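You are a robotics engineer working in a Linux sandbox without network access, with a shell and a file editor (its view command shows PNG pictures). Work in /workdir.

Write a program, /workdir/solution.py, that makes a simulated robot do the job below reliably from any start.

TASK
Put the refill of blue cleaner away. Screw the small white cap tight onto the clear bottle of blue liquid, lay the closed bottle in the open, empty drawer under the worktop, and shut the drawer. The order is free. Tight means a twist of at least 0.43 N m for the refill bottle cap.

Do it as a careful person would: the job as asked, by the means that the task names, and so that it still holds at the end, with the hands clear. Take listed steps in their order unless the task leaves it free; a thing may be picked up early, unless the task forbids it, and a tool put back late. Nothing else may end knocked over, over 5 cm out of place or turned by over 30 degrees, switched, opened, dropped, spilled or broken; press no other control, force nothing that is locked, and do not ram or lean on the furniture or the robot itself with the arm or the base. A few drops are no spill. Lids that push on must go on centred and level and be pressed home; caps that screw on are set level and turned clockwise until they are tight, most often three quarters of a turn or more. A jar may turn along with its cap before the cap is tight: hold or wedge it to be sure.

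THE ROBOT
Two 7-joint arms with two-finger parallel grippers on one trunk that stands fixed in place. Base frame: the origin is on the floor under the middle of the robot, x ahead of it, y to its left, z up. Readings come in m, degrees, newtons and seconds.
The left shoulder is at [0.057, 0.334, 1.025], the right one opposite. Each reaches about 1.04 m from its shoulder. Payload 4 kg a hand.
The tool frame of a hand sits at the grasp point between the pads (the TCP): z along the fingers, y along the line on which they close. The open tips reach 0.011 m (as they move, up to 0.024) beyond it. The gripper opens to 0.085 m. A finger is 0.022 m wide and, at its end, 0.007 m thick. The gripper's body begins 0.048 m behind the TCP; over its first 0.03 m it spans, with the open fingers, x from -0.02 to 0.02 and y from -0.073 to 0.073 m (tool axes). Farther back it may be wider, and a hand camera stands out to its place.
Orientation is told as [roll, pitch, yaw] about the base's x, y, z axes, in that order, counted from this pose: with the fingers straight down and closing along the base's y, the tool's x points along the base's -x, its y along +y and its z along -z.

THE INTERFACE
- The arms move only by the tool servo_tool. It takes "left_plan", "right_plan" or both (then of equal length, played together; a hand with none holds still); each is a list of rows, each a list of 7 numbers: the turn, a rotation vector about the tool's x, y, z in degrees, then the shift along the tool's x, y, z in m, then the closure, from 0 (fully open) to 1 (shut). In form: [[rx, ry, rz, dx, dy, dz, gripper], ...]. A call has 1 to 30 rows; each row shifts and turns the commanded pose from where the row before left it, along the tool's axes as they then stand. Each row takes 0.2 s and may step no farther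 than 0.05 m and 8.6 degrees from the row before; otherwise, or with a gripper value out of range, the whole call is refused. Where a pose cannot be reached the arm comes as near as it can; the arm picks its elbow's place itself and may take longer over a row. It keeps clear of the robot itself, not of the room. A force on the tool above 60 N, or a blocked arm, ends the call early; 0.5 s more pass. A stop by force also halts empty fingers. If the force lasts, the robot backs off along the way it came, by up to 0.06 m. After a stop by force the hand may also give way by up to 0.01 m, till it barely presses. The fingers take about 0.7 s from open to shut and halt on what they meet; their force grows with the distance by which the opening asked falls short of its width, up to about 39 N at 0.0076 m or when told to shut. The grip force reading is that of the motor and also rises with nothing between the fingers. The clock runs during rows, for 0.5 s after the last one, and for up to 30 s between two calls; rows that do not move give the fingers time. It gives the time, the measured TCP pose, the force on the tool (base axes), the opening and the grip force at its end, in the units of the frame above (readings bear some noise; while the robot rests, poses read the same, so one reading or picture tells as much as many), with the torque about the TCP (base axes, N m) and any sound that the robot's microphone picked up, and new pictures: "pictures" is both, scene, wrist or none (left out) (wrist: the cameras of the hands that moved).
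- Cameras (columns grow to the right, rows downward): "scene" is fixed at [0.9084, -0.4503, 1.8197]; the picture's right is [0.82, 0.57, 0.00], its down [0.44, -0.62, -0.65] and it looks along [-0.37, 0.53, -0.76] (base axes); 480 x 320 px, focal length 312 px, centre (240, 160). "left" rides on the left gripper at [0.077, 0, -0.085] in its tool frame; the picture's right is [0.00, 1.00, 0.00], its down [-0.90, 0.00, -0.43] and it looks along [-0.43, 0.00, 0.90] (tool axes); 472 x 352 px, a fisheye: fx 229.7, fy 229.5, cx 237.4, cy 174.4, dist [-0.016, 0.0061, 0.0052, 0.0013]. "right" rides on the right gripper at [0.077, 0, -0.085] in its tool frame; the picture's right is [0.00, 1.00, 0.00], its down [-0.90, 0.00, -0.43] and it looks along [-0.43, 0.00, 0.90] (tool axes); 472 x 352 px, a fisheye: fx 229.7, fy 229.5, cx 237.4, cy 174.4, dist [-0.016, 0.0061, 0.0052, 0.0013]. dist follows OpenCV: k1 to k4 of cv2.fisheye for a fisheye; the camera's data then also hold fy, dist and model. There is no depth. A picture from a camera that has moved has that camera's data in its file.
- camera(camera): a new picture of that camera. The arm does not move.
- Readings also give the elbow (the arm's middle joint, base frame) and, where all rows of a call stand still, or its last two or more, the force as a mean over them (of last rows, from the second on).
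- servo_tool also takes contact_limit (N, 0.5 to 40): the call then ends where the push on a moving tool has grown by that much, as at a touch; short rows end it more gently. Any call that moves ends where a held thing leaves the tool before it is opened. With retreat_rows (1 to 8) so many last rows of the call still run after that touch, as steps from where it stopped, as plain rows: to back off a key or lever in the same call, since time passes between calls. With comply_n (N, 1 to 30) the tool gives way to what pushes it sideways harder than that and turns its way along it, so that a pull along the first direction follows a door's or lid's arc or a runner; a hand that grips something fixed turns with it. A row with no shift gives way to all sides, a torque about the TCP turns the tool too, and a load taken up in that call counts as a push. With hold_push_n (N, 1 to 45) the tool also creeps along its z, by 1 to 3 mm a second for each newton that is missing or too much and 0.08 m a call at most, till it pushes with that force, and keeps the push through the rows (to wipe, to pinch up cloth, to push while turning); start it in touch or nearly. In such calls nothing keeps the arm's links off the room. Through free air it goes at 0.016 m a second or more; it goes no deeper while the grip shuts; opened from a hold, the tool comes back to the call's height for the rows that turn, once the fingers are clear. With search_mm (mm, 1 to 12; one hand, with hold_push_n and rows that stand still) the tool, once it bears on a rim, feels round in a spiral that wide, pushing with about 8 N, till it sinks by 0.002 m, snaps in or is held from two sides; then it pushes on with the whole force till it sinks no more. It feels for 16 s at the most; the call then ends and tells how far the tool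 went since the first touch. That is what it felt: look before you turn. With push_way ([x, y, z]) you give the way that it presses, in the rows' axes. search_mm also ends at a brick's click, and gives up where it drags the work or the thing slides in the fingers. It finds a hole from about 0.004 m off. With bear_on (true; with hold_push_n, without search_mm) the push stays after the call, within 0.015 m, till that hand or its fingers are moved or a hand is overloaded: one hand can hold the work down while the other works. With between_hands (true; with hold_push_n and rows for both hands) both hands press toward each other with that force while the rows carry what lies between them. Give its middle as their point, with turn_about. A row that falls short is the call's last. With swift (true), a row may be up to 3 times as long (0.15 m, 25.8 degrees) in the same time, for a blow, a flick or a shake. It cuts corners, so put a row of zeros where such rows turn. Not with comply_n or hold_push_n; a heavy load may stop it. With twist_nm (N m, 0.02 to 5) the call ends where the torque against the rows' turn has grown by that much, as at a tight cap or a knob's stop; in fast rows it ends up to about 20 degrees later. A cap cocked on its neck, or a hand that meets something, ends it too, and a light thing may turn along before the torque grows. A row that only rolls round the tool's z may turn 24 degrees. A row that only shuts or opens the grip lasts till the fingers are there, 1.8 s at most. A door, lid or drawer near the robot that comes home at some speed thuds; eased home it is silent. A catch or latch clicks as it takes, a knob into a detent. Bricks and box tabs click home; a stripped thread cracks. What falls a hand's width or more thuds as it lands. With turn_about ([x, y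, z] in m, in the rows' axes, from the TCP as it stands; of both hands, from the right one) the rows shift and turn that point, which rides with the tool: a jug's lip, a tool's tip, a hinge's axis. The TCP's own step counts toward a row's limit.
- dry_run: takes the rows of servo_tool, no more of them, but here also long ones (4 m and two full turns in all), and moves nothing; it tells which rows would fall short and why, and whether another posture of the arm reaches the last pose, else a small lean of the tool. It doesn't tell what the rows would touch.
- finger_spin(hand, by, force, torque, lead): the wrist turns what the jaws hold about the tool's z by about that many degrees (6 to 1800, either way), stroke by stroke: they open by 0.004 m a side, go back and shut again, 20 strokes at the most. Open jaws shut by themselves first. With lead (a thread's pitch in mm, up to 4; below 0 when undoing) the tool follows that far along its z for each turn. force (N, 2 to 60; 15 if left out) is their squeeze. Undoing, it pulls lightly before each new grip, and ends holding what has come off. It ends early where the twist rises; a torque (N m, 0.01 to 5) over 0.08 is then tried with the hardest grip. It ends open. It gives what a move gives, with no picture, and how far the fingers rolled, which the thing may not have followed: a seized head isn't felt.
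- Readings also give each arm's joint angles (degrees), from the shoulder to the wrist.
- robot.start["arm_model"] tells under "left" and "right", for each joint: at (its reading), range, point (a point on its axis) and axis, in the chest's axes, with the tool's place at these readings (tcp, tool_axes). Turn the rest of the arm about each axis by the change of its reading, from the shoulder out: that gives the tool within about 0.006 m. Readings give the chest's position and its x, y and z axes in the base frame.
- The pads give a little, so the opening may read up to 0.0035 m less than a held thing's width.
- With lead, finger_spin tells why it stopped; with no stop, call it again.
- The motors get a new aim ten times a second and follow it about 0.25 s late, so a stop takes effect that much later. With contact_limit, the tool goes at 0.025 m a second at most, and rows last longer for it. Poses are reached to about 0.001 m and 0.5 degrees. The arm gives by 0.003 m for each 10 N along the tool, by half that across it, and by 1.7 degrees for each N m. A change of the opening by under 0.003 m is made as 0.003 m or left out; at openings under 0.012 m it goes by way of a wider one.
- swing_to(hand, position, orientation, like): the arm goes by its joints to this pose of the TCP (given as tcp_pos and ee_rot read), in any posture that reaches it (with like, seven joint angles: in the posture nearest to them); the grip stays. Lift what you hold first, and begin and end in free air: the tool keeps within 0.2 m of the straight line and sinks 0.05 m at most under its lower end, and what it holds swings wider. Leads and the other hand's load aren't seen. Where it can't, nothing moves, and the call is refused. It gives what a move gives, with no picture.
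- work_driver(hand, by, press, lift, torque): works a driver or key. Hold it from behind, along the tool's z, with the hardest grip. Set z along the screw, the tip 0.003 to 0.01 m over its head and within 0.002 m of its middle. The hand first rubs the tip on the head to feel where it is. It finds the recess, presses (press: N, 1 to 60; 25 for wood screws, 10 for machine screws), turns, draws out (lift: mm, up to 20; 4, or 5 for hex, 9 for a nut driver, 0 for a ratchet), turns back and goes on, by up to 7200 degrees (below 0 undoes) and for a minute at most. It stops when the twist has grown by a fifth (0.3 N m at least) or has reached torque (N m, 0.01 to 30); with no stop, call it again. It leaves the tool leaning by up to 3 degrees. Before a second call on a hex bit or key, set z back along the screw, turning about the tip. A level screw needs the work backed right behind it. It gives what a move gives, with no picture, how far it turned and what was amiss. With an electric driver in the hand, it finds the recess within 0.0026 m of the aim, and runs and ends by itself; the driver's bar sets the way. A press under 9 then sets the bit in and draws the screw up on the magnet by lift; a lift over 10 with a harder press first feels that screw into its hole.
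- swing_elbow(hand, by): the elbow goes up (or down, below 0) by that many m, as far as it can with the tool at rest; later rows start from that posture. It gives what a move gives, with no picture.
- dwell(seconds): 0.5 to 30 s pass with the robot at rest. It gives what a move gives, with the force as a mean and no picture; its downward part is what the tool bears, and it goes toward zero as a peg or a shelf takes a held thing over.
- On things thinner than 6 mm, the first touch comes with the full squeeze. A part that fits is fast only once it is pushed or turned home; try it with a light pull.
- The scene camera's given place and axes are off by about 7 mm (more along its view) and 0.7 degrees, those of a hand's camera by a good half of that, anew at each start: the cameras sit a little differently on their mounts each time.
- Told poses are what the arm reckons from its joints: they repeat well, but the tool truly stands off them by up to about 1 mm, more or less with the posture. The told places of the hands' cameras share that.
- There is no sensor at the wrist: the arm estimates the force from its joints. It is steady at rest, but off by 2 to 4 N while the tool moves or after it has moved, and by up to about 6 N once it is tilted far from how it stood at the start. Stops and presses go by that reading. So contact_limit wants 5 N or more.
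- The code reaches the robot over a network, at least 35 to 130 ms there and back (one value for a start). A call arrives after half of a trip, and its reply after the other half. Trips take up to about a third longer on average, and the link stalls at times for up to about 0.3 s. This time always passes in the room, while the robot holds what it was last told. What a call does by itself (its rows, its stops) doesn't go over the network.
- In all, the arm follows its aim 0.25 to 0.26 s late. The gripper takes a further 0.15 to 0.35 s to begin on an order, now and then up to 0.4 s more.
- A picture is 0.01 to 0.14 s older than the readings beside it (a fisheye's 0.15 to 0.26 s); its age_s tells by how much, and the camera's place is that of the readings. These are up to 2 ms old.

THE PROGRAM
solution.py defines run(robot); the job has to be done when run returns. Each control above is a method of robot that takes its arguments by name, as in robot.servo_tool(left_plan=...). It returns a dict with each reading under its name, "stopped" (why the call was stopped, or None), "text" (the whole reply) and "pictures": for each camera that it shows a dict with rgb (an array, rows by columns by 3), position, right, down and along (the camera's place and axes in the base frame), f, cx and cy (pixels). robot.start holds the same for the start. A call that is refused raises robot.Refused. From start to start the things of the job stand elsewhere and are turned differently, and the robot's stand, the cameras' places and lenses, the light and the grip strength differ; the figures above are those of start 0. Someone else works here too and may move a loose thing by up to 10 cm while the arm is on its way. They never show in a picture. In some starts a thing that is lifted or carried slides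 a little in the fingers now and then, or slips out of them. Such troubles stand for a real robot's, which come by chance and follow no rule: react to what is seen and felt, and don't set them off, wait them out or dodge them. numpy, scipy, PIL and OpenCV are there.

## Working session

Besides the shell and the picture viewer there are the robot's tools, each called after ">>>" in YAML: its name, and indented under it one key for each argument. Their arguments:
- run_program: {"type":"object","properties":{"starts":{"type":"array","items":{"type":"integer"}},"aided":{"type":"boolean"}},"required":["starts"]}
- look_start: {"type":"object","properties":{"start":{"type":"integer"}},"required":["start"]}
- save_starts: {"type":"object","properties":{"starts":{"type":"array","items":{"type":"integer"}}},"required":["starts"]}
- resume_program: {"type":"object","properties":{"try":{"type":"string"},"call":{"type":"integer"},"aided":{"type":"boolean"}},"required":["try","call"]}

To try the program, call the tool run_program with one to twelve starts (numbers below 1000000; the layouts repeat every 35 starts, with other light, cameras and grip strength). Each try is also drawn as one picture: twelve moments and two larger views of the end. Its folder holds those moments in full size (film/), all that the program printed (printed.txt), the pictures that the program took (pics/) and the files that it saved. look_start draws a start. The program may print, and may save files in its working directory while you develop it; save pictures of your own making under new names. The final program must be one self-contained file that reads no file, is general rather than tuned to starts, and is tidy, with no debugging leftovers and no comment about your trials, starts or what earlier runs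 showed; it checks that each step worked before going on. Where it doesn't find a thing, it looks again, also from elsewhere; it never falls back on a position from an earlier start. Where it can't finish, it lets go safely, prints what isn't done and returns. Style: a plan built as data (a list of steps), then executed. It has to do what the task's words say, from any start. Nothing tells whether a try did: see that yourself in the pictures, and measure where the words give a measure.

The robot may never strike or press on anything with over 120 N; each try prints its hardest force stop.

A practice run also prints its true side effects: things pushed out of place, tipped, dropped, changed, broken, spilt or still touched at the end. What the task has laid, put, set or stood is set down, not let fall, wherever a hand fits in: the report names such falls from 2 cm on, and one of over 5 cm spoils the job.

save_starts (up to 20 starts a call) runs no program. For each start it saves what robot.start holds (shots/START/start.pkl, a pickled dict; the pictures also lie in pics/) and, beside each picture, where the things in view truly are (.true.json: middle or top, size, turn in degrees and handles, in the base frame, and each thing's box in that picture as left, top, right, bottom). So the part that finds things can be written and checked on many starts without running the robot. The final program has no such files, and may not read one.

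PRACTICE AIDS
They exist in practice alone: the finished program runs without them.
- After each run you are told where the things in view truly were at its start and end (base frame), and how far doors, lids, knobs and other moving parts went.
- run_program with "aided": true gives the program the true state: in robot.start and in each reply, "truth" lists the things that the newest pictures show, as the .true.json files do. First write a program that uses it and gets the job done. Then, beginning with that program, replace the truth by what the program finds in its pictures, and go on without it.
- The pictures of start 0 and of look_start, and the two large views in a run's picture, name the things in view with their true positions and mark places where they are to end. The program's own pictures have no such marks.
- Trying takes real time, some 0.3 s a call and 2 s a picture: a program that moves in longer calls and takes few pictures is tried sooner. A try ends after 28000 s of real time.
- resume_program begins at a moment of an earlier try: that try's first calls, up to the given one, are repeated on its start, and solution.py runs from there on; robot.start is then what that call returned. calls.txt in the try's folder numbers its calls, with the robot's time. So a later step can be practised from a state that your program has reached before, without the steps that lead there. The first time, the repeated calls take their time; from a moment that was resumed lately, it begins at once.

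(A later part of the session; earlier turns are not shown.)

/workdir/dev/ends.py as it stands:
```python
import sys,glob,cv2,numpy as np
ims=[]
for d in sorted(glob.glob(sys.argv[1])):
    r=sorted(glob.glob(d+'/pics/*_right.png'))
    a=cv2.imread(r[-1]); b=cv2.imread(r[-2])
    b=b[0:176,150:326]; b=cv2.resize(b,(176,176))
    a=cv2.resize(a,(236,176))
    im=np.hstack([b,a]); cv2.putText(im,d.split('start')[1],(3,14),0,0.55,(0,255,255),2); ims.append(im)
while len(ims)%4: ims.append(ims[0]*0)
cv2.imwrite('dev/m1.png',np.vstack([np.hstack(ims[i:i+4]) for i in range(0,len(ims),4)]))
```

View /workdir/dev/m1.png

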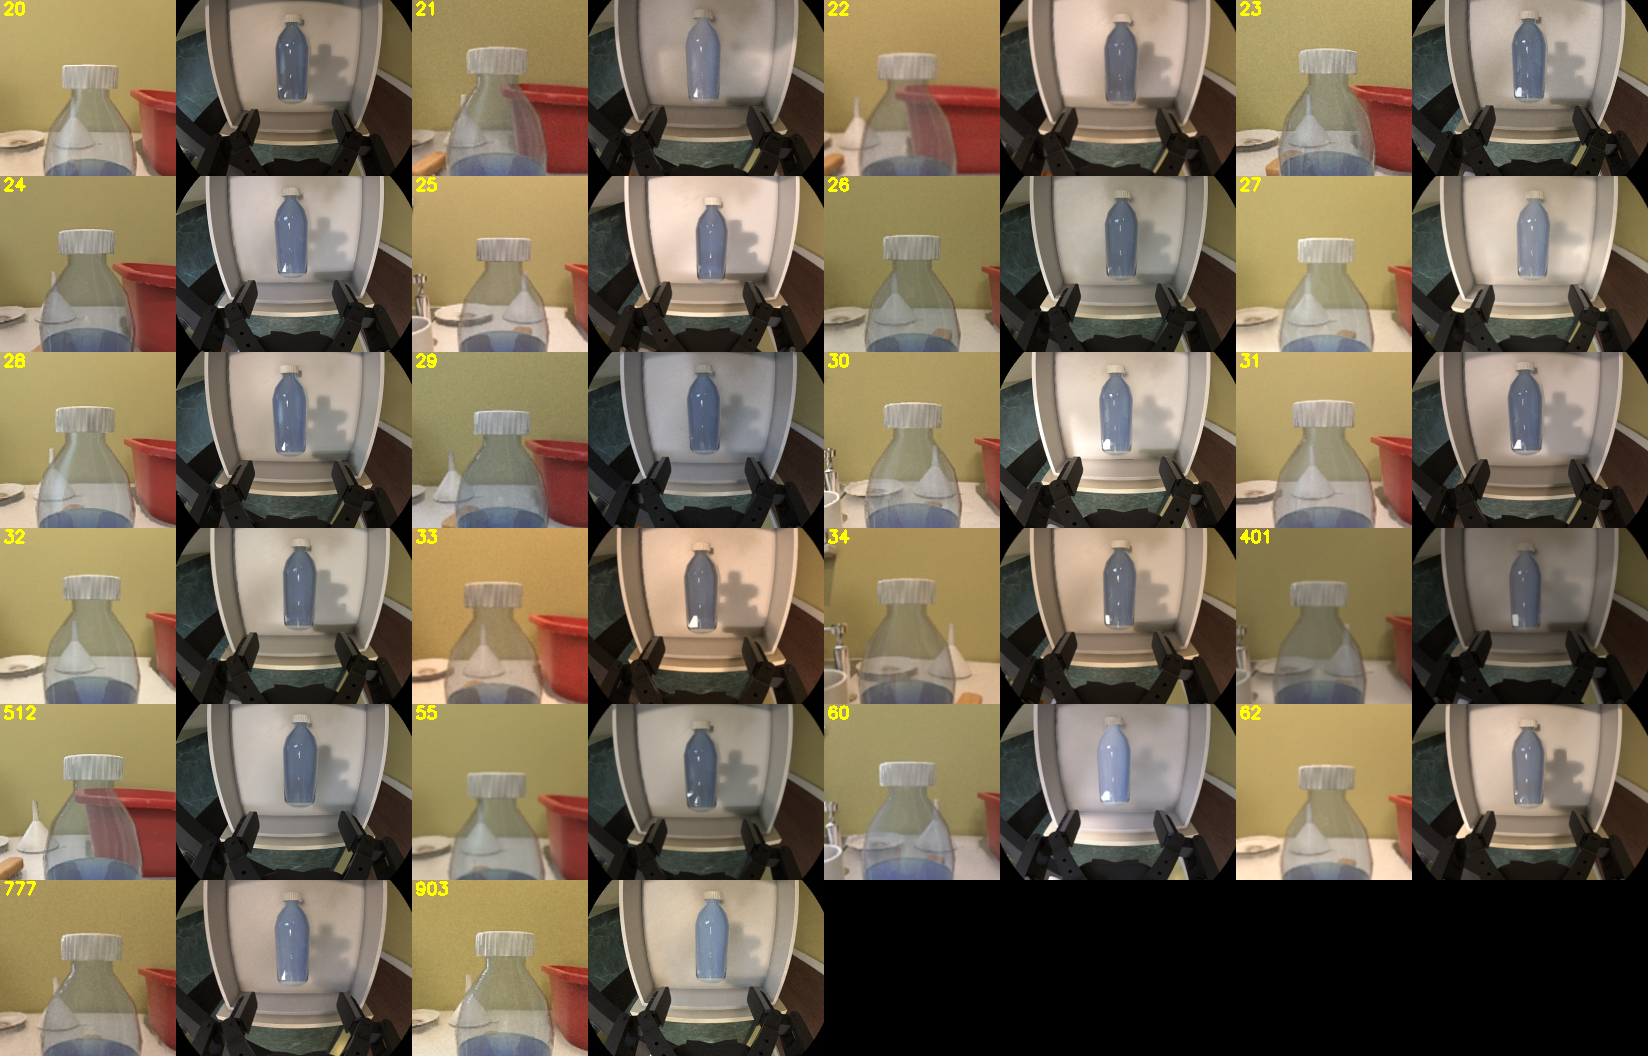

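View /workdir/runs/048_start34/film.png

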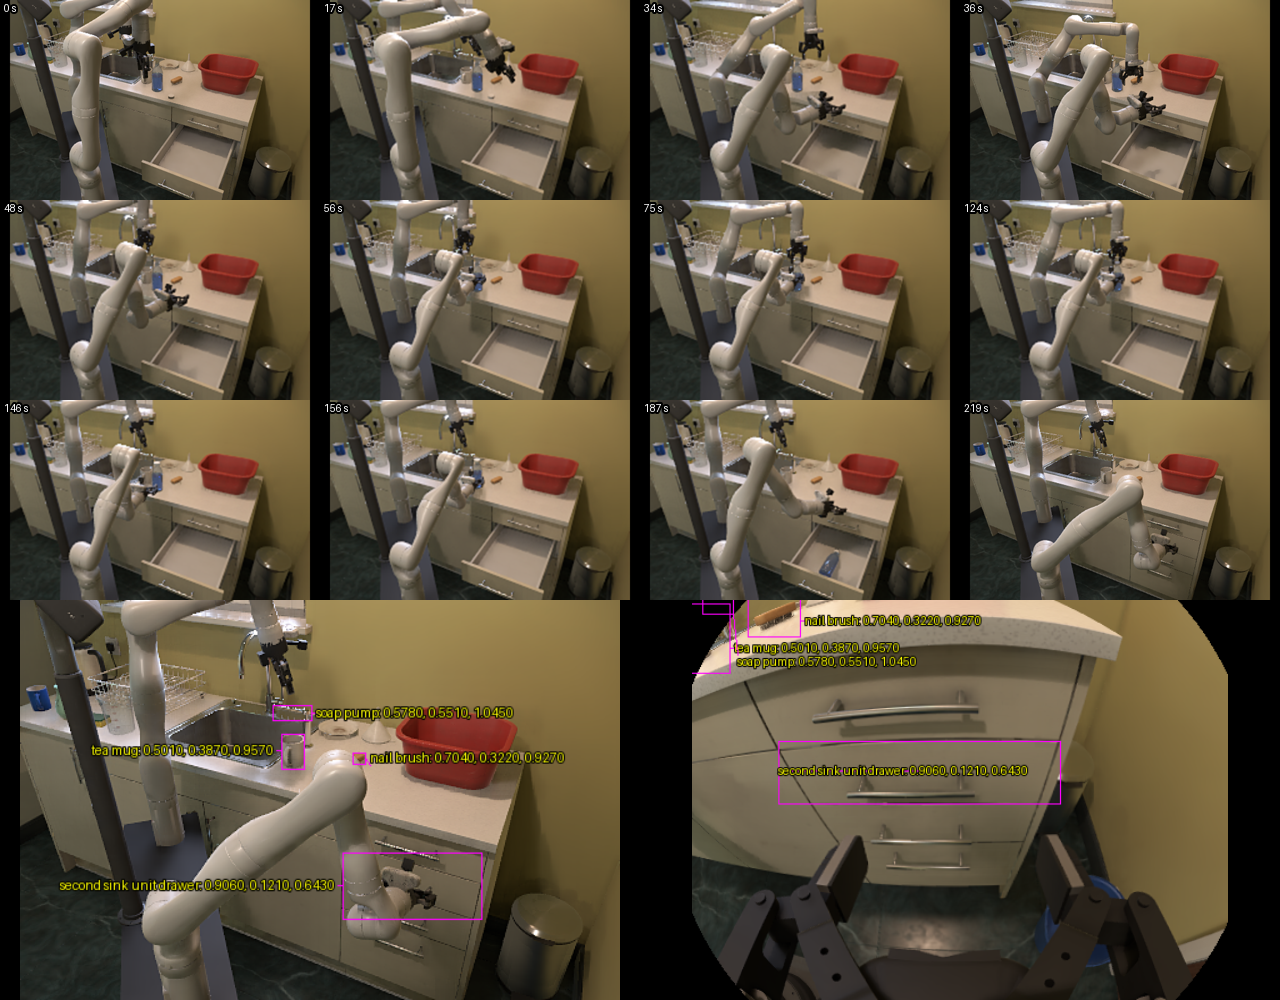

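>>> run_program:
  starts: [3500,7036,10572,14108,17644,21180,24716,28253,31789,35325,38861,42397]

```text
start 3500: the program ran to its end; ended at 238 s after 114 calls; force stops 0; side effects: none; picture: runs/049_start3500/film.png
truly, at the start (base frame, m): refill bottle middle [0.766, 0.187, 1.006], turned -148.0 degrees; second sink unit drawer inside top [0.669, -0.116, 0.622], turned -45.0 degrees; second sink unit drawer middle [0.623, -0.162, 0.643], slid to 0.4 (shut 0.0, open 0.475); tea mug middle [0.501, 0.387, 0.957], turned -125.0 degrees; refill bottle cap middle [0.595, 0.211, 0.918], turned 45.0 degrees
truly, at the end (base frame, m): refill bottle middle [0.883, 0.117, 0.658], turned 137.0 degrees; second sink unit drawer middle [0.906, 0.121, 0.643], slid to -0.0 (shut 0.0, open 0.475); tea mug middle [0.501, 0.387, 0.957], turned -125.0 degrees; soap pump middle [0.578, 0.551, 1.045], slid to -0.0 (shut 0.0, open 0.013); nail brush middle [0.7, 0.386, 0.927], turned 25.0 degrees; top sink unit drawer middle [0.906, 0.121, 0.788], slid to 0.0 (shut 0.0, open 0.475)
truly, parts that move: second sink unit drawer slides from 0 (shut) to 475 (open) mm: 400 at the start, -0 to 400 on the way, -0 at the end; soap pump slides from 0 (shut) to 13 (open) mm: -0 at the start, -0 to -0 on the way, -0 at the end; top sink unit drawer slides from 0 (shut) to 475 (open) mm: 0 at the start, 0 to 0 on the way, 0 at the end
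The bottle is capped and lies in the shut drawer.

start 7036: the program ran to its end; ended at 231 s after 112 calls; force stops 0; side effects: none; picture: runs/049_start7036/film.png
truly, at the start (base frame, m): refill bottle middle [0.745, 0.039, 1.006], turned 99.0 degrees; second sink unit drawer inside top [0.669, -0.116, 0.622], turned -45.0 degrees; second sink unit drawer middle [0.623, -0.162, 0.643], slid to 0.4 (shut 0.0, open 0.475); refill bottle cap middle [0.603, 0.15, 0.918], turned 45.0 degrees; tea mug middle [0.501, 0.387, 0.957], turned -125.0 degrees
truly, at the end (base frame, m): refill bottle middle [0.889, 0.103, 0.658], turned 134.0 degrees; second sink unit drawer middle [0.906, 0.121, 0.643], slid to -0.0 (shut 0.0, open 0.475); tea mug middle [0.501, 0.387, 0.957], turned -125.0 degrees; soap pump middle [0.578, 0.551, 1.045], slid to -0.0 (shut 0.0, open 0.013); nail brush middle [0.708, 0.326, 0.927], turned 25.0 degrees
truly, parts that move: second sink unit drawer slides from 0 (shut) to 475 (open) mm: 400 at the start, -0 to 400 on the way, -0 at the end; soap pump slides from 0 (shut) to 13 (open) mm: -0 at the start, -0 to -0 on the way, -0 at the end; top sink unit drawer slides from 0 (shut) to 475 (open) mm: 0 at the start, 0 to 0 on the way, 0 at the end
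The bottle is capped and lies in the shut drawer.

start 10572: the program ran to its end; ended at 237 s after 122 calls; force stops 0; side effects: none; picture: runs/049_start10572/film.png
truly, at the start (base frame, m): refill bottle middle [0.761, 0.047, 1.006], turned 83.0 degrees; second sink unit drawer inside top [0.669, -0.045, 0.622], turned -45.0 degrees; second sink unit drawer middle [0.623, -0.091, 0.643], slid to 0.4 (shut 0.0, open 0.475); tea mug middle [0.501, 0.458, 0.957], turned -125.0 degrees
truly, at the end (base frame, m): refill bottle middle [0.888, 0.187, 0.658], turned 135.0 degrees; second sink unit drawer middle [0.906, 0.191, 0.643], slid to -0.0 (shut 0.0, open 0.475); tea mug middle [0.501, 0.458, 0.957], turned -125.0 degrees; soap pump middle [0.578, 0.621, 1.045], slid to -0.0 (shut 0.0, open 0.013); nail brush middle [0.787, 0.37, 0.927], turned 25.0 degrees
truly, parts that move: second sink unit drawer slides from 0 (shut) to 475 (open) mm: 400 at the start, -0 to 400 on the way, -0 at the end; top sink unit drawer slides from 0 (shut) to 475 (open) mm: 0 at the start, 0 to 0 on the way, 0 at the end; soap pump slides from 0 (shut) to 13 (open) mm: -0 at the start, -0 to -0 on the way, -0 at the end; third sink unit drawer slides from 0 (shut) to 475 (open) mm: 0 at the start, 0 to 0 on the way, 0 at the end
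The bottle is capped and lies in the shut drawer.

start 14108: the program ran to its end; ended at 237 s after 117 calls; force stops 0; side effects: none; picture: runs/049_start14108/film.png
truly, at the start (base frame, m): refill bottle middle [0.759, 0.259, 1.006], turned -29.0 degrees; second sink unit drawer inside top [0.704, -0.081, 0.622], turned -45.0 degrees; second sink unit drawer middle [0.658, -0.127, 0.643], slid to 0.4 (shut 0.0, open 0.475); tea mug middle [0.536, 0.423, 0.957], turned -125.0 degrees; refill bottle cap middle [0.637, 0.24, 0.918], turned 45.0 degrees
truly, at the end (base frame, m): refill bottle middle [0.907, 0.136, 0.658], turned -45.0 degrees; second sink unit drawer middle [0.941, 0.156, 0.643], slid to -0.0 (shut 0.0, open 0.475); tea mug middle [0.536, 0.423, 0.957], turned -125.0 degrees; soap pump middle [0.613, 0.586, 1.045], slid to -0.0 (shut 0.0, open 0.013); nail brush middle [0.742, 0.415, 0.927], turned 25.0 degrees
truly, parts that move: second sink unit drawer slides from 0 (shut) to 475 (open) mm: 400 at the start, -0 to 400 on the way, -0 at the end; soap pump slides from 0 (shut) to 13 (open) mm: -0 at the start, -0 to -0 on the way, -0 at the end; top sink unit drawer slides from 0 (shut) to 475 (open) mm: 0 at the start, 0 to 0 on the way, 0 at the end; third sink unit drawer slides from 0 (shut) to 475 (open) mm: 0 at the start, 0 to 0 on the way, 0 at the end
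The bottle is capped and lies in the shut drawer.

start 17644: the program ran to its end; ended at 242 s after 119 calls; force stops 0; side effects: none; picture: runs/049_start17644/film.png
truly, at the start (base frame, m): refill bottle middle [0.974, -0.041, 1.006], turned 122.0 degrees; second sink unit drawer inside top [0.669, -0.116, 0.622], turned -45.0 degrees; second sink unit drawer middle [0.623, -0.162, 0.643], slid to 0.4 (shut 0.0, open 0.475); tea mug middle [0.501, 0.387, 0.957], turned -125.0 degrees
truly, at the end (base frame, m): refill bottle middle [0.886, 0.116, 0.658], turned 135.0 degrees; second sink unit drawer middle [0.906, 0.121, 0.643], slid to -0.0 (shut 0.0, open 0.475); tea mug middle [0.501, 0.387, 0.957], turned -125.0 degrees; soap pump middle [0.578, 0.551, 1.045], slid to -0.0 (shut 0.0, open 0.013); nail brush middle [0.792, 0.294, 0.927], turned 25.0 degrees
truly, parts that move: second sink unit drawer slides from 0 (shut) to 475 (open) mm: 400 at the start, -0 to 400 on the way, -0 at the end; soap pump slides from 0 (shut) to 13 (open) mm: -0 at the start, -0 to -0 on the way, -0 at the end; top sink unit drawer slides from 0 (shut) to 475 (open) mm: 0 at the start, 0 to 0 on the way, 0 at the end; third sink unit drawer slides from 0 (shut) to 475 (open) mm: 0 at the start, 0 to 0 on the way, 0 at the end
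The bottle is capped and lies in the shut drawer.

start 21180: the program ran to its end; ended at 233 s after 111 calls; force stops 0; side effects: none; picture: runs/049_start21180/film.png
truly, at the start (base frame, m): refill bottle middle [0.757, 0.068, 1.006], turned -1.0 degrees; second sink unit drawer inside top [0.669, -0.116, 0.622], turned -45.0 degrees; second sink unit drawer middle [0.623, -0.162, 0.643], slid to 0.4 (shut 0.0, open 0.475); tea mug middle [0.501, 0.387, 0.957], turned -125.0 degrees; refill bottle cap middle [0.672, 0.134, 0.918], turned 45.0 degrees
truly, at the end (base frame, m): refill bottle middle [0.883, 0.117, 0.658], turned -45.0 degrees; second sink unit drawer middle [0.906, 0.121, 0.643], slid to -0.0 (shut 0.0, open 0.475); tea mug middle [0.501, 0.387, 0.957], turned -125.0 degrees; soap pump middle [0.578, 0.551, 1.045], slid to -0.0 (shut 0.0, open 0.013); nail brush middle [0.776, 0.31, 0.927], turned 25.0 degrees
truly, parts that move: second sink unit drawer slides from 0 (shut) to 475 (open) mm: 400 at the start, -0 to 400 on the way, -0 at the end; soap pump slides from 0 (shut) to 13 (open) mm: -0 at the start, -0 to -0 on the way, -0 at the end; top sink unit drawer slides from 0 (shut) to 475 (open) mm: 0 at the start, 0 to 0 on the way, 0 at the end; third sink unit drawer slides from 0 (shut) to 475 (open) mm: 0 at the start, 0 to 0 on the way, 0 at the end
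The bottle is capped and lies in the shut drawer.

start 24716: the program ran to its end; ended at 236 s after 113 calls; force stops 0; side effects: none; picture: runs/049_start24716/film.png
truly, at the start (base frame, m): refill bottle middle [0.686, 0.151, 1.006], turned 140.0 degrees; second sink unit drawer inside top [0.704, -0.081, 0.622], turned -45.0 degrees; second sink unit drawer middle [0.658, -0.127, 0.643], slid to 0.4 (shut 0.0, open 0.475); tea mug middle [0.536, 0.423, 0.957], turned -125.0 degrees; refill bottle cap middle [0.632, 0.245, 0.918], turned 45.0 degrees
truly, at the end (base frame, m): refill bottle middle [0.909, 0.149, 0.658], turned 135.0 degrees; second sink unit drawer middle [0.941, 0.156, 0.643], slid to -0.0 (shut 0.0, open 0.475); tea mug middle [0.536, 0.423, 0.957], turned -125.0 degrees; soap pump middle [0.613, 0.586, 1.045], slid to -0.0 (shut 0.0, open 0.013); nail brush middle [0.737, 0.42, 0.927], turned 25.0 degrees
truly, parts that move: second sink unit drawer slides from 0 (shut) to 475 (open) mm: 400 at the start, -0 to 400 on the way, -0 at the end; soap pump slides from 0 (shut) to 13 (open) mm: -0 at the start, -0 to -0 on the way, -0 at the end; top sink unit drawer slides from 0 (shut) to 475 (open) mm: 0 at the start, 0 to 0 on the way, 0 at the end
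The bottle is capped and lies in the shut drawer.

start 28253: the program ran to its end; ended at 228 s after 112 calls; force stops 0; side effects: none; picture: runs/049_start28253/film.png
truly, at the start (base frame, m): refill bottle middle [0.813, -0.031, 1.006], turned -157.0 degrees; second sink unit drawer inside top [0.669, -0.116, 0.622], turned -45.0 degrees; second sink unit drawer middle [0.623, -0.162, 0.643], slid to 0.4 (shut 0.0, open 0.475); refill bottle cap middle [0.596, 0.143, 0.918], turned 45.0 degrees; tea mug middle [0.501, 0.387, 0.957], turned -125.0 degrees
truly, at the end (base frame, m): refill bottle middle [0.883, 0.113, 0.658], turned 137.0 degrees; second sink unit drawer middle [0.906, 0.121, 0.643], slid to -0.0 (shut 0.0, open 0.475); tea mug middle [0.501, 0.387, 0.957], turned -125.0 degrees; soap pump middle [0.578, 0.551, 1.045], slid to -0.0 (shut 0.0, open 0.013); nail brush middle [0.701, 0.319, 0.927], turned 25.0 degrees; top sink unit drawer middle [0.906, 0.121, 0.788], slid to 0.0 (shut 0.0, open 0.475)
truly, parts that move: second sink unit drawer slides from 0 (shut) to 475 (open) mm: 400 at the start, -0 to 400 on the way, -0 at the end; soap pump slides from 0 (shut) to 13 (open) mm: -0 at the start, -0 to -0 on the way, -0 at the end; top sink unit drawer slides from 0 (shut) to 475 (open) mm: 0 at the start, 0 to 0 on the way, 0 at the end; third sink unit drawer slides from 0 (shut) to 475 (open) mm: 0 at the start, 0 to 0 on the way, 0 at the end
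The bottle is capped and lies in the shut drawer.

start 31789: the program ran to its end; ended at 241 s after 113 calls; force stops 0; side effects: none; picture: runs/049_start31789/film.png
truly, at the start (base frame, m): refill bottle middle [0.914, -0.075, 1.006], turned -88.0 degrees; second sink unit drawer inside top [0.74, -0.116, 0.622], turned -45.0 degrees; second sink unit drawer middle [0.694, -0.162, 0.643], slid to 0.4 (shut 0.0, open 0.475); tea mug middle [0.571, 0.387, 0.957], turned -125.0 degrees
truly, at the end (base frame, m): refill bottle middle [0.958, 0.096, 0.658], turned -45.0 degrees; second sink unit drawer middle [0.976, 0.121, 0.643], slid to -0.0 (shut 0.0, open 0.475); tea mug middle [0.571, 0.387, 0.957], turned -125.0 degrees; soap pump middle [0.649, 0.551, 1.045], slid to -0.0 (shut 0.0, open 0.013)
truly, parts that move: second sink unit drawer slides from 0 (shut) to 475 (open) mm: 400 at the start, -0 to 400 on the way, -0 at the end; soap pump slides from 0 (shut) to 13 (open) mm: -0 at the start, -0 to -0 on the way, -0 at the end; top sink unit drawer slides from 0 (shut) to 475 (open) mm: 0 at the start, 0 to 0 on the way, 0 at the end; third sink unit drawer slides from 0 (shut) to 475 (open) mm: 0 at the start, 0 to 0 on the way, 0 at the end
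The bottle is capped and lies in the shut drawer.

start 35325: the program ran to its end; ended at 233 s after 112 calls; force stops 0; side effects: none; picture: runs/049_start35325/film.png
truly, at the start (base frame, m): refill bottle middle [0.726, 0.153, 1.006], turned -154.0 degrees; second sink unit drawer inside top [0.704, -0.081, 0.622], turned -45.0 degrees; second sink unit drawer middle [0.658, -0.127, 0.643], slid to 0.4 (shut 0.0, open 0.475); refill bottle cap middle [0.61, 0.158, 0.918], turned 45.0 degrees; tea mug middle [0.536, 0.423, 0.957], turned -125.0 degrees
truly, at the end (base frame, m): refill bottle middle [0.92, 0.147, 0.658], turned 136.0 degrees; second sink unit drawer middle [0.941, 0.156, 0.643], slid to -0.0 (shut 0.0, open 0.475); tea mug middle [0.536, 0.423, 0.957], turned -125.0 degrees; soap pump middle [0.613, 0.586, 1.045], slid to -0.0 (shut 0.0, open 0.013); nail brush middle [0.715, 0.333, 0.927], turned 25.0 degrees
truly, parts that move: second sink unit drawer slides from 0 (shut) to 475 (open) mm: 400 at the start, -0 to 400 on the way, -0 at the end; soap pump slides from 0 (shut) to 13 (open) mm: -0 at the start, -0 to -0 on the way, -0 at the end; top sink unit drawer slides from 0 (shut) to 475 (open) mm: 0 at the start, 0 to 0 on the way, 0 at the end; third sink unit drawer slides from 0 (shut) to 475 (open) mm: 0 at the start, 0 to 0 on the way, 0 at the end
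The bottle is capped and lies in the shut drawer.

start 38861: the program ran to its end; ended at 231 s after 112 calls; force stops 0; side effects: none; picture: runs/049_start38861/film.png
truly, at the start (base frame, m): refill bottle middle [0.713, 0.02, 1.006], turned 31.0 degrees; second sink unit drawer inside top [0.634, -0.081, 0.622], turned -45.0 degrees; second sink unit drawer middle [0.588, -0.127, 0.643], slid to 0.4 (shut 0.0, open 0.475); refill bottle cap middle [0.564, 0.182, 0.918], turned 45.0 degrees; tea mug middle [0.465, 0.423, 0.957], turned -125.0 degrees
truly, at the end (base frame, m): refill bottle middle [0.845, 0.149, 0.658], turned -44.0 degrees; second sink unit drawer middle [0.87, 0.156, 0.643], slid to -0.0 (shut 0.0, open 0.475); tea mug middle [0.465, 0.423, 0.957], turned -125.0 degrees; soap pump middle [0.543, 0.586, 1.045], slid to -0.0 (shut 0.0, open 0.013); nail brush middle [0.668, 0.357, 0.927], turned 25.0 degrees
truly, parts that move: second sink unit drawer slides from 0 (shut) to 475 (open) mm: 400 at the start, -0 to 400 on the way, -0 at the end; soap pump slides from 0 (shut) to 13 (open) mm: -0 at the start, -0 to -0 on the way, -0 at the end; top sink unit drawer slides from 0 (shut) to 475 (open) mm: 0 at the start, 0 to 0 on the way, 0 at the end; third sink unit drawer slides from 0 (shut) to 475 (open) mm: 0 at the start, 0 to 0 on the way, 0 at the end
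The bottle is capped and lies in the shut drawer.

start 42397: the program ran to its end; ended at 228 s after 113 calls; force stops 0; side effects: none; picture: runs/049_start42397/film.png
truly, at the start (base frame, m): refill bottle middle [0.684, 0.083, 1.006], turned -147.0 degrees; second sink unit drawer inside top [0.634, -0.081, 0.622], turned -45.0 degrees; second sink unit drawer middle [0.588, -0.127, 0.643], slid to 0.4 (shut 0.0, open 0.475); refill bottle cap middle [0.539, 0.157, 0.918], turned 45.0 degrees; tea mug middle [0.465, 0.423, 0.957], turned -125.0 degrees
truly, at the end (base frame, m): refill bottle middle [0.851, 0.136, 0.658], turned -45.0 degrees; second sink unit drawer middle [0.87, 0.156, 0.643], slid to -0.0 (shut 0.0, open 0.475); tea mug middle [0.465, 0.423, 0.957], turned -125.0 degrees; soap pump middle [0.543, 0.586, 1.045], slid to -0.0 (shut 0.0, open 0.013); nail brush middle [0.644, 0.332, 0.927], turned 25.0 degrees
truly, parts that move: second sink unit drawer slides from 0 (shut) to 475 (open) mm: 400 at the start, -0 to 400 on the way, -0 at the end; soap pump slides from 0 (shut) to 13 (open) mm: -0 at the start, -0 to -0 on the way, -0 at the end; top sink unit drawer slides from 0 (shut) to 475 (open) mm: 0 at the start, 0 to 0 on the way, 0 at the end; third sink unit drawer slides from 0 (shut) to 475 (open) mm: 0 at the start, 0 to 0 on the way, 0 at the end
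The bottle is capped and lies in the shut drawer.
```

>>> run_program:
  starts: [45933,49469,53005,56542,60078,63614,67151,70688,74224,77761,81299,84839]

```text
start 45933: the program ran to its end; ended at 213 s after 101 calls; force stops 0; side effects: none; picture: runs/050_start45933/film.png
truly, at the start (base frame, m): refill bottle middle [0.53, 0.221, 1.006], turned 5.0 degrees; second sink unit drawer inside top [0.669, -0.116, 0.622], turned -45.0 degrees; second sink unit drawer middle [0.623, -0.162, 0.643], slid to 0.4 (shut 0.0, open 0.475); refill bottle cap middle [0.586, 0.133, 0.918], turned 45.0 degrees; tea mug middle [0.501, 0.387, 0.957], turned -125.0 degrees
truly, at the end (base frame, m): refill bottle middle [0.898, 0.109, 0.658], turned -45.0 degrees; second sink unit drawer middle [0.906, 0.121, 0.643], slid to -0.0 (shut 0.0, open 0.475); tea mug middle [0.501, 0.387, 0.957], turned -125.0 degrees; soap pump middle [0.578, 0.551, 1.045], slid to -0.0 (shut 0.0, open 0.013); nail brush middle [0.69, 0.308, 0.927], turned 25.0 degrees
truly, parts that move: second sink unit drawer slides from 0 (shut) to 475 (open) mm: 400 at the start, -0 to 400 on the way, -0 at the end; soap pump slides from 0 (shut) to 13 (open) mm: -0 at the start, -0 to -0 on the way, -0 at the end; top sink unit drawer slides from 0 (shut) to 475 (open) mm: 0 at the start, 0 to 0 on the way, 0 at the end
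The bottle is capped and lies in the shut drawer.

start 49469: the program ran to its end; ended at 233 s after 112 calls; force stops 0; side effects: none; picture: runs/050_start49469/film.png
truly, at the start (base frame, m): refill bottle middle [0.738, 0.032, 1.006], turned -130.0 degrees; second sink unit drawer inside top [0.669, -0.116, 0.622], turned -45.0 degrees; second sink unit drawer middle [0.623, -0.162, 0.643], slid to 0.4 (shut 0.0, open 0.475); tea mug middle [0.501, 0.387, 0.957], turned -125.0 degrees; refill bottle cap middle [0.653, 0.201, 0.918], turned 45.0 degrees
truly, at the end (base frame, m): refill bottle middle [0.883, 0.113, 0.658], turned -45.0 degrees; second sink unit drawer middle [0.906, 0.121, 0.643], slid to -0.0 (shut 0.0, open 0.475); tea mug middle [0.501, 0.387, 0.957], turned -125.0 degrees; soap pump middle [0.578, 0.551, 1.045], slid to -0.0 (shut 0.0, open 0.013); nail brush middle [0.758, 0.376, 0.927], turned 25.0 degrees
truly, parts that move: second sink unit drawer slides from 0 (shut) to 475 (open) mm: 400 at the start, -0 to 400 on the way, -0 at the end; soap pump slides from 0 (shut) to 13 (open) mm: -0 at the start, -0 to -0 on the way, -0 at the end; top sink unit drawer slides from 0 (shut) to 475 (open) mm: 0 at the start, 0 to 0 on the way, 0 at the end; third sink unit drawer slides from 0 (shut) to 475 (open) mm: 0 at the start, 0 to 0 on the way, 0 at the end
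The bottle is capped and lies in the shut drawer.

start 53005: the program ran to its end; ended at 241 s after 119 calls; force stops 0; side effects: none; picture: runs/050_start53005/film.png
truly, at the start (base frame, m): refill bottle middle [0.863, -0.132, 1.006], turned -14.0 degrees; second sink unit drawer inside top [0.669, -0.116, 0.622], turned -45.0 degrees; second sink unit drawer middle [0.623, -0.162, 0.643], slid to 0.4 (shut 0.0, open 0.475); tea mug middle [0.501, 0.387, 0.957], turned -125.0 degrees
truly, at the end (base frame, m): refill bottle middle [0.893, 0.101, 0.658], turned -45.0 degrees; second sink unit drawer middle [0.906, 0.121, 0.643], slid to -0.0 (shut 0.0, open 0.475); tea mug middle [0.501, 0.387, 0.957], turned -125.0 degrees; soap pump middle [0.578, 0.551, 1.045], slid to -0.0 (shut 0.0, open 0.013); nail brush middle [0.798, 0.288, 0.927], turned 25.0 degrees
truly, parts that move: second sink unit drawer slides from 0 (shut) to 475 (open) mm: 400 at the start, -0 to 400 on the way, -0 at the end; soap pump slides from 0 (shut) to 13 (open) mm: -0 at the start, -0 to -0 on the way, -0 at the end; top sink unit drawer slides from 0 (shut) to 475 (open) mm: 0 at the start, 0 to 0 on the way, 0 at the end
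The bottle is capped and lies in the shut drawer.

start 56542: the program ran to its end; ended at 250 s after 112 calls; force stops 0; side effects: none; picture: runs/050_start56542/film.png
truly, at the start (base frame, m): refill bottle middle [0.992, 0.053, 1.006], turned -154.0 degrees; second sink unit drawer inside top [0.74, -0.116, 0.622], turned -45.0 degrees; second sink unit drawer middle [0.694, -0.162, 0.643], slid to 0.4 (shut 0.0, open 0.475); tea mug middle [0.571, 0.387, 0.957], turned -125.0 degrees
truly, at the end (base frame, m): refill bottle middle [0.949, 0.119, 0.658], turned 135.0 degrees; second sink unit drawer middle [0.976, 0.121, 0.643], slid to -0.0 (shut 0.0, open 0.475); tea mug middle [0.571, 0.387, 0.957], turned -125.0 degrees; soap pump middle [0.649, 0.551, 1.045], slid to -0.0 (shut 0.0, open 0.013)
truly, parts that move: second sink unit drawer slides from 0 (shut) to 475 (open) mm: 400 at the start, -0 to 400 on the way, -0 at the end; soap pump slides from 0 (shut) to 13 (open) mm: -0 at the start, -0 to -0 on the way, -0 at the end; top sink unit drawer slides from 0 (shut) to 475 (open) mm: 0 at the start, 0 to 0 on the way, 0 at the end; third sink unit drawer slides from 0 (shut) to 475 (open) mm: 0 at the start, 0 to 0 on the way, 0 at the end
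The bottle is capped and lies in the shut drawer.

start 60078: the program ran to its end; ended at 247 s after 112 calls; force stops 0; side effects: none; picture: runs/050_start60078/film.png
truly, at the start (base frame, m): refill bottle middle [0.934, -0.065, 1.006], turned 22.0 degrees; second sink unit drawer inside top [0.669, -0.116, 0.622], turned -45.0 degrees; second sink unit drawer middle [0.623, -0.162, 0.643], slid to 0.4 (shut 0.0, open 0.475); tea mug middle [0.501, 0.387, 0.957], turned -125.0 degrees; refill bottle cap middle [0.693, 0.113, 0.918], turned 45.0 degrees
truly, at the end (base frame, m): refill bottle middle [0.876, 0.107, 0.658], turned -44.0 degrees; second sink unit drawer middle [0.906, 0.121, 0.643], slid to -0.0 (shut 0.0, open 0.475); tea mug middle [0.501, 0.387, 0.957], turned -125.0 degrees; soap pump middle [0.578, 0.551, 1.045], slid to -0.0 (shut 0.0, open 0.013); nail brush middle [0.798, 0.288, 0.927], turned 25.0 degrees
truly, parts that move: second sink unit drawer slides from 0 (shut) to 475 (open) mm: 400 at the start, -0 to 400 on the way, -0 at the end; soap pump slides from 0 (shut) to 13 (open) mm: -0 at the start, -0 to -0 on the way, -0 at the end; top sink unit drawer slides from 0 (shut) to 475 (open) mm: 0 at the start, 0 to 0 on the way, 0 at the end; third sink unit drawer slides from 0 (shut) to 475 (open) mm: 0 at the start, 0 to 0 on the way, 0 at the end
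The bottle is capped and lies in the shut drawer.

start 63614: the program ran to its end; ended at 241 s after 123 calls; force stops 0; side effects: none; picture: runs/050_start63614/film.png
truly, at the start (base frame, m): refill bottle middle [0.716, 0.032, 1.006], turned 120.0 degrees; second sink unit drawer inside top [0.669, -0.116, 0.622], turned -45.0 degrees; second sink unit drawer middle [0.623, -0.162, 0.643], slid to 0.4 (shut 0.0, open 0.475); refill bottle cap middle [0.598, 0.146, 0.918], turned 45.0 degrees; tea mug middle [0.501, 0.387, 0.957], turned -125.0 degrees
truly, at the end (base frame, m): refill bottle middle [0.892, 0.094, 0.658], turned 136.0 degrees; second sink unit drawer middle [0.906, 0.121, 0.643], slid to -0.0 (shut 0.0, open 0.475); tea mug middle [0.501, 0.387, 0.957], turned -125.0 degrees; soap pump middle [0.578, 0.551, 1.045], slid to -0.0 (shut 0.0, open 0.013); nail brush middle [0.703, 0.321, 0.927], turned 25.0 degrees
truly, parts that move: second sink unit drawer slides from 0 (shut) to 475 (open) mm: 400 at the start, -0 to 400 on the way, -0 at the end; soap pump slides from 0 (shut) to 13 (open) mm: -0 at the start, -0 to -0 on the way, -0 at the end; top sink unit drawer slides from 0 (shut) to 475 (open) mm: 0 at the start, 0 to 0 on the way, 0 at the end; third sink unit drawer slides from 0 (shut) to 475 (open) mm: 0 at the start, 0 to 0 on the way, 0 at the end
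The bottle is capped and lies in the shut drawer.

start 67151: the program ran to its end; ended at 252 s after 114 calls; force stops 0; side effects: none; picture: runs/050_start67151/film.png
truly, at the start (base frame, m): refill bottle middle [0.663, 0.152, 1.006], turned -166.0 degrees; second sink unit drawer inside top [0.634, -0.081, 0.622], turned -45.0 degrees; second sink unit drawer middle [0.588, -0.127, 0.643], slid to 0.4 (shut 0.0, open 0.475); refill bottle cap middle [0.559, 0.247, 0.918], turned 45.0 degrees; tea mug middle [0.465, 0.423, 0.957], turned -125.0 degrees
truly, at the end (base frame, m): refill bottle middle [0.863, 0.145, 0.658], turned 134.0 degrees; second sink unit drawer middle [0.87, 0.156, 0.643], slid to -0.0 (shut 0.0, open 0.475); tea mug middle [0.465, 0.423, 0.957], turned -125.0 degrees; soap pump middle [0.543, 0.586, 1.045], slid to -0.0 (shut 0.0, open 0.013); nail brush middle [0.663, 0.423, 0.927], turned 25.0 degrees
truly, parts that move: second sink unit drawer slides from 0 (shut) to 475 (open) mm: 400 at the start, -0 to 400 on the way, -0 at the end; soap pump slides from 0 (shut) to 13 (open) mm: -0 at the start, -0 to -0 on the way, -0 at the end; top sink unit drawer slides from 0 (shut) to 475 (open) mm: 0 at the start, 0 to 0 on the way, 0 at the end
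The bottle is capped and lies in the shut drawer.

start 70688: the program ran to its end; ended at 227 s after 112 calls; force stops 0; side effects: none; picture: runs/050_start70688/film.png
truly, at the start (base frame, m): refill bottle middle [0.769, 0.05, 1.006], turned -158.0 degrees; second sink unit drawer inside top [0.669, -0.116, 0.622], turned -45.0 degrees; second sink unit drawer middle [0.623, -0.162, 0.643], slid to 0.4 (shut 0.0, open 0.475); refill bottle cap middle [0.598, 0.208, 0.918], turned 45.0 degrees; tea mug middle [0.501, 0.387, 0.957], turned -125.0 degrees
truly, at the end (base frame, m): refill bottle middle [0.878, 0.112, 0.658], turned 136.0 degrees; second sink unit drawer middle [0.906, 0.121, 0.643], slid to -0.0 (shut 0.0, open 0.475); tea mug middle [0.501, 0.387, 0.957], turned -125.0 degrees; soap pump middle [0.578, 0.551, 1.045], slid to -0.0 (shut 0.0, open 0.013); nail brush middle [0.702, 0.384, 0.927], turned 25.0 degrees
truly, parts that move: second sink unit drawer slides from 0 (shut) to 475 (open) mm: 400 at the start, -0 to 400 on the way, -0 at the end; soap pump slides from 0 (shut) to 13 (open) mm: -0 at the start, -0 to -0 on the way, -0 at the end; top sink unit drawer slides from 0 (shut) to 475 (open) mm: 0 at the start, 0 to 0 on the way, 0 at the end; third sink unit drawer slides from 0 (shut) to 475 (open) mm: 0 at the start, 0 to 0 on the way, 0 at the end
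The bottle is capped and lies in the shut drawer.

start 74224: the program ran to its end; ended at 227 s after 112 calls; force stops 0; side effects: none; picture: runs/050_start74224/film.png
truly, at the start (base frame, m): refill bottle middle [0.822, -0.047, 1.006], turned -122.0 degrees; second sink unit drawer inside top [0.634, -0.081, 0.622], turned -45.0 degrees; second sink unit drawer middle [0.588, -0.127, 0.643], slid to 0.4 (shut 0.0, open 0.475); refill bottle cap middle [0.544, 0.162, 0.918], turned 45.0 degrees
truly, at the end (base frame, m): refill bottle middle [0.846, 0.157, 0.658], turned -46.0 degrees; second sink unit drawer middle [0.87, 0.156, 0.643], slid to -0.0 (shut 0.0, open 0.475); tea mug middle [0.465, 0.423, 0.957], turned -125.0 degrees; soap pump middle [0.543, 0.586, 1.045], slid to -0.0 (shut 0.0, open 0.013); nail brush middle [0.648, 0.337, 0.927], turned 25.0 degrees
truly, parts that move: second sink unit drawer slides from 0 (shut) to 475 (open) mm: 400 at the start, -0 to 400 on the way, -0 at the end; soap pump slides from 0 (shut) to 13 (open) mm: -0 at the start, -0 to -0 on the way, -0 at the end; top sink unit drawer slides from 0 (shut) to 475 (open) mm: 0 at the start, 0 to 0 on the way, 0 at the end; third sink unit drawer slides from 0 (shut) to 475 (open) mm: 0 at the start, 0 to 0 on the way, 0 at the end
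The bottle is capped and lies in the shut drawer.

start 77761: the program ran to its end; ended at 241 s after 123 calls; force stops 0; side effects: none; picture: runs/050_start77761/film.png
truly, at the start (base frame, m): refill bottle middle [0.792, 0.066, 1.006], turned -12.0 degrees; second sink unit drawer inside top [0.669, -0.045, 0.622], turned -45.0 degrees; second sink unit drawer middle [0.623, -0.091, 0.643], slid to 0.4 (shut 0.0, open 0.475)
truly, at the end (base frame, m): refill bottle middle [0.891, 0.184, 0.658], turned -45.0 degrees; second sink unit drawer middle [0.906, 0.191, 0.643], slid to -0.0 (shut 0.0, open 0.475); tea mug middle [0.501, 0.458, 0.957], turned -125.0 degrees; soap pump middle [0.578, 0.621, 1.045], slid to -0.0 (shut 0.0, open 0.013); nail brush middle [0.795, 0.362, 0.927], turned 25.0 degrees
truly, parts that move: second sink unit drawer slides from 0 (shut) to 475 (open) mm: 400 at the start, -0 to 400 on the way, -0 at the end; top sink unit drawer slides from 0 (shut) to 475 (open) mm: 0 at the start, 0 to 0 on the way, 0 at the end; soap pump slides from 0 (shut) to 13 (open) mm: -0 at the start, -0 to -0 on the way, -0 at the end; third sink unit drawer slides from 0 (shut) to 475 (open) mm: 0 at the start, 0 to 0 on the way, 0 at the end
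The bottle is capped and lies in the shut drawer.

start 81299: the program ran to its end; ended at 235 s after 122 calls; force stops 0; side effects: none; picture: runs/050_start81299/film.png
truly, at the start (base frame, m): refill bottle middle [0.718, 0.039, 1.006], turned -100.0 degrees; second sink unit drawer inside top [0.598, -0.045, 0.622], turned -45.0 degrees; second sink unit drawer middle [0.552, -0.091, 0.643], slid to 0.4 (shut 0.0, open 0.475); refill bottle cap middle [0.591, 0.215, 0.918], turned 45.0 degrees; tea mug middle [0.43, 0.458, 0.957], turned -125.0 degrees
truly, at the end (base frame, m): refill bottle middle [0.814, 0.185, 0.658], turned -45.0 degrees; second sink unit drawer middle [0.835, 0.191, 0.643], slid to -0.0 (shut 0.0, open 0.475); tea mug middle [0.43, 0.458, 0.957], turned -125.0 degrees; soap pump middle [0.507, 0.621, 1.045], slid to -0.0 (shut 0.0, open 0.013); nail brush middle [0.696, 0.39, 0.927], turned 25.0 degrees
truly, parts that move: second sink unit drawer slides from 0 (shut) to 475 (open) mm: 400 at the start, -0 to 400 on the way, -0 at the end; top sink unit drawer slides from 0 (shut) to 475 (open) mm: 0 at the start, 0 to 0 on the way, 0 at the end; soap pump slides from 0 (shut) to 13 (open) mm: -0 at the start, -0 to -0 on the way, -0 at the end
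The bottle is capped and lies in the shut drawer.

start 84839: the program ran to its end; ended at 216 s after 108 calls; force stops 0; side effects: none; picture: runs/050_start84839/film.png
truly, at the start (base frame, m): refill bottle middle [0.547, 0.268, 1.006], turned -16.0 degrees; second sink unit drawer inside top [0.669, -0.116, 0.622], turned -45.0 degrees; second sink unit drawer middle [0.623, -0.162, 0.643], slid to 0.4 (shut 0.0, open 0.475); refill bottle cap middle [0.599, 0.146, 0.918], turned 45.0 degrees; tea mug middle [0.501, 0.387, 0.957], turned -125.0 degrees
truly, at the end (base frame, m): refill bottle middle [0.885, 0.113, 0.658], turned -44.0 degrees; second sink unit drawer middle [0.906, 0.121, 0.643], slid to -0.0 (shut 0.0, open 0.475); tea mug middle [0.501, 0.387, 0.957], turned -125.0 degrees; soap pump middle [0.578, 0.551, 1.045], slid to -0.0 (shut 0.0, open 0.013); nail brush middle [0.704, 0.322, 0.927], turned 25.0 degrees
truly, parts that move: second sink unit drawer slides from 0 (shut) to 475 (open) mm: 400 at the start, -0 to 400 on the way, -0 at the end; soap pump slides from 0 (shut) to 13 (open) mm: -0 at the start, -0 to -0 on the way, -0 at the end; top sink unit drawer slides from 0 (shut) to 475 (open) mm: 0 at the start, 0 to 0 on the way, 0 at the end; third sink unit drawer slides from 0 (shut) to 475 (open) mm: 0 at the start, 0 to 0 on the way, 0 at the end
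The bottle is capped and lies in the shut drawer.
```

```bash
cd /workdir && python dev/ends.py 'runs/0[45][90]_start?????' && python dev/ends.py 'runs/049*' && cp dev/m1.png dev/m2.png && python dev/ends.py 'runs/050*' && python - <<'E'
import cv2,numpy as np
cv2.imwrite('/workdir/dev/m1.png',np.vstack([cv2.imread('/workdir/dev/m2.png'),cv2.imread('/workdir/dev/m1.png')]))
E
cmp solution.py dev/final.py && cmp solution.py runs/050_start84839/solution.py && echo same; cat runs/04[89]*/printed.txt runs/050*/printed.txt | sort | uniq -c
```

```text
same
     36 The bottle is capped and lies in the shut drawer.
```

View /workdir/dev/m1.png

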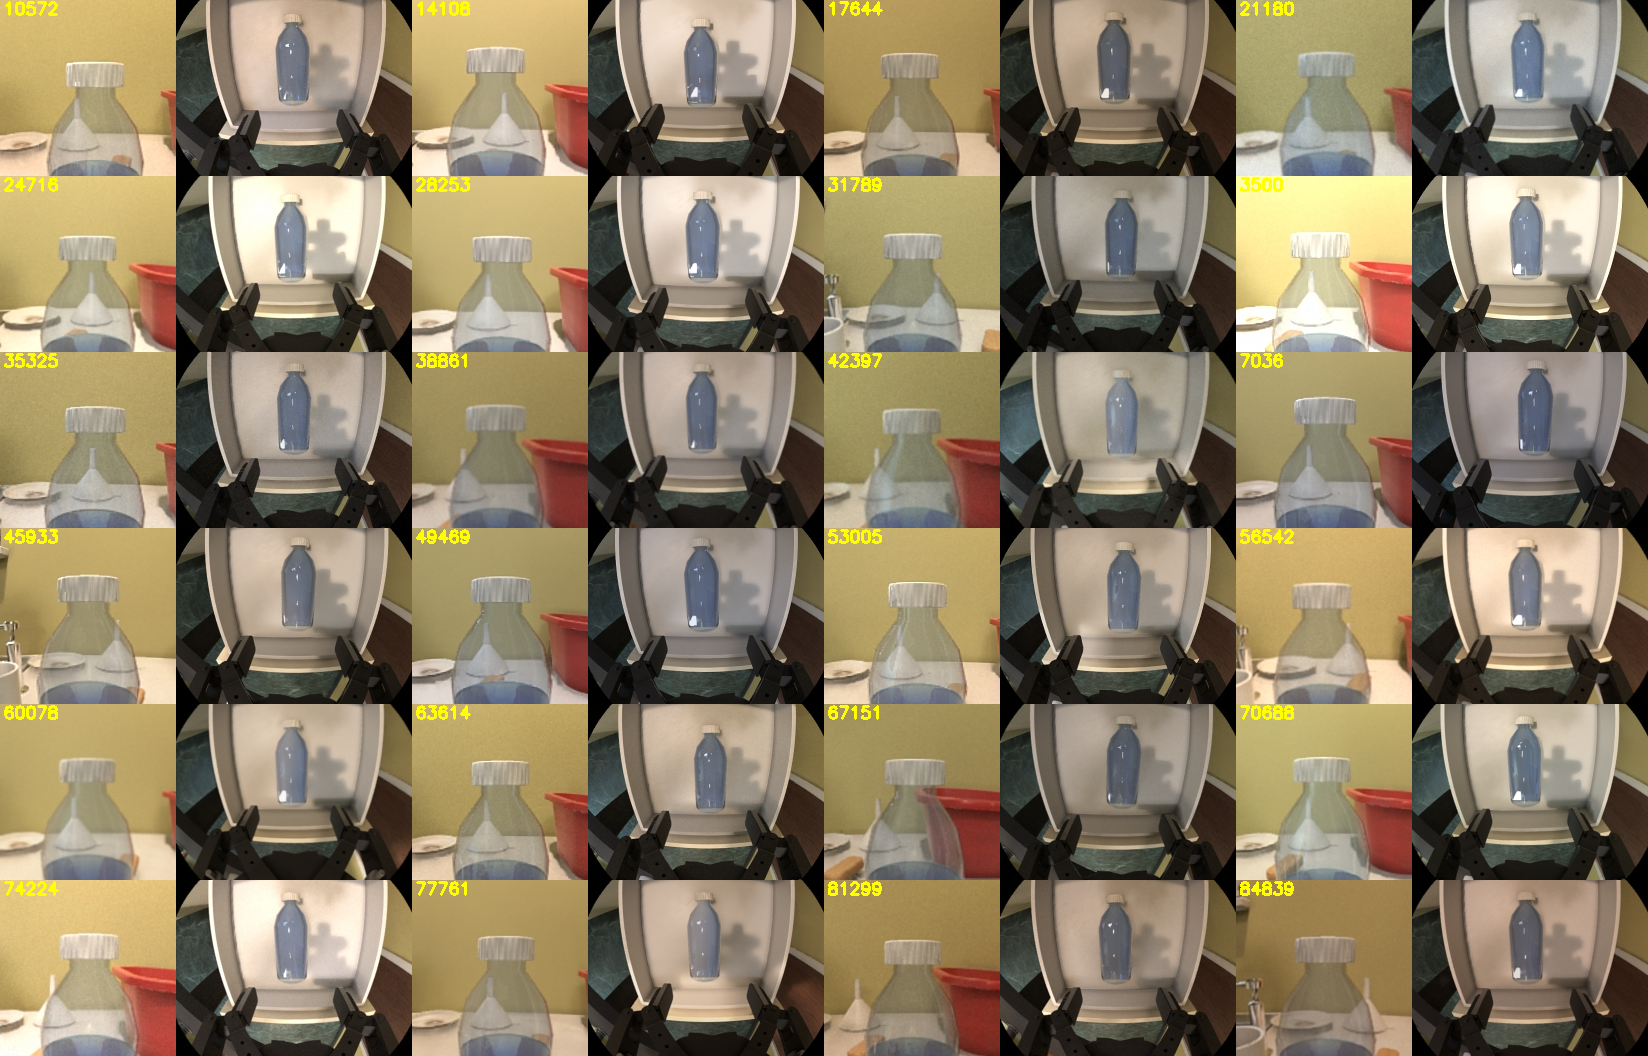

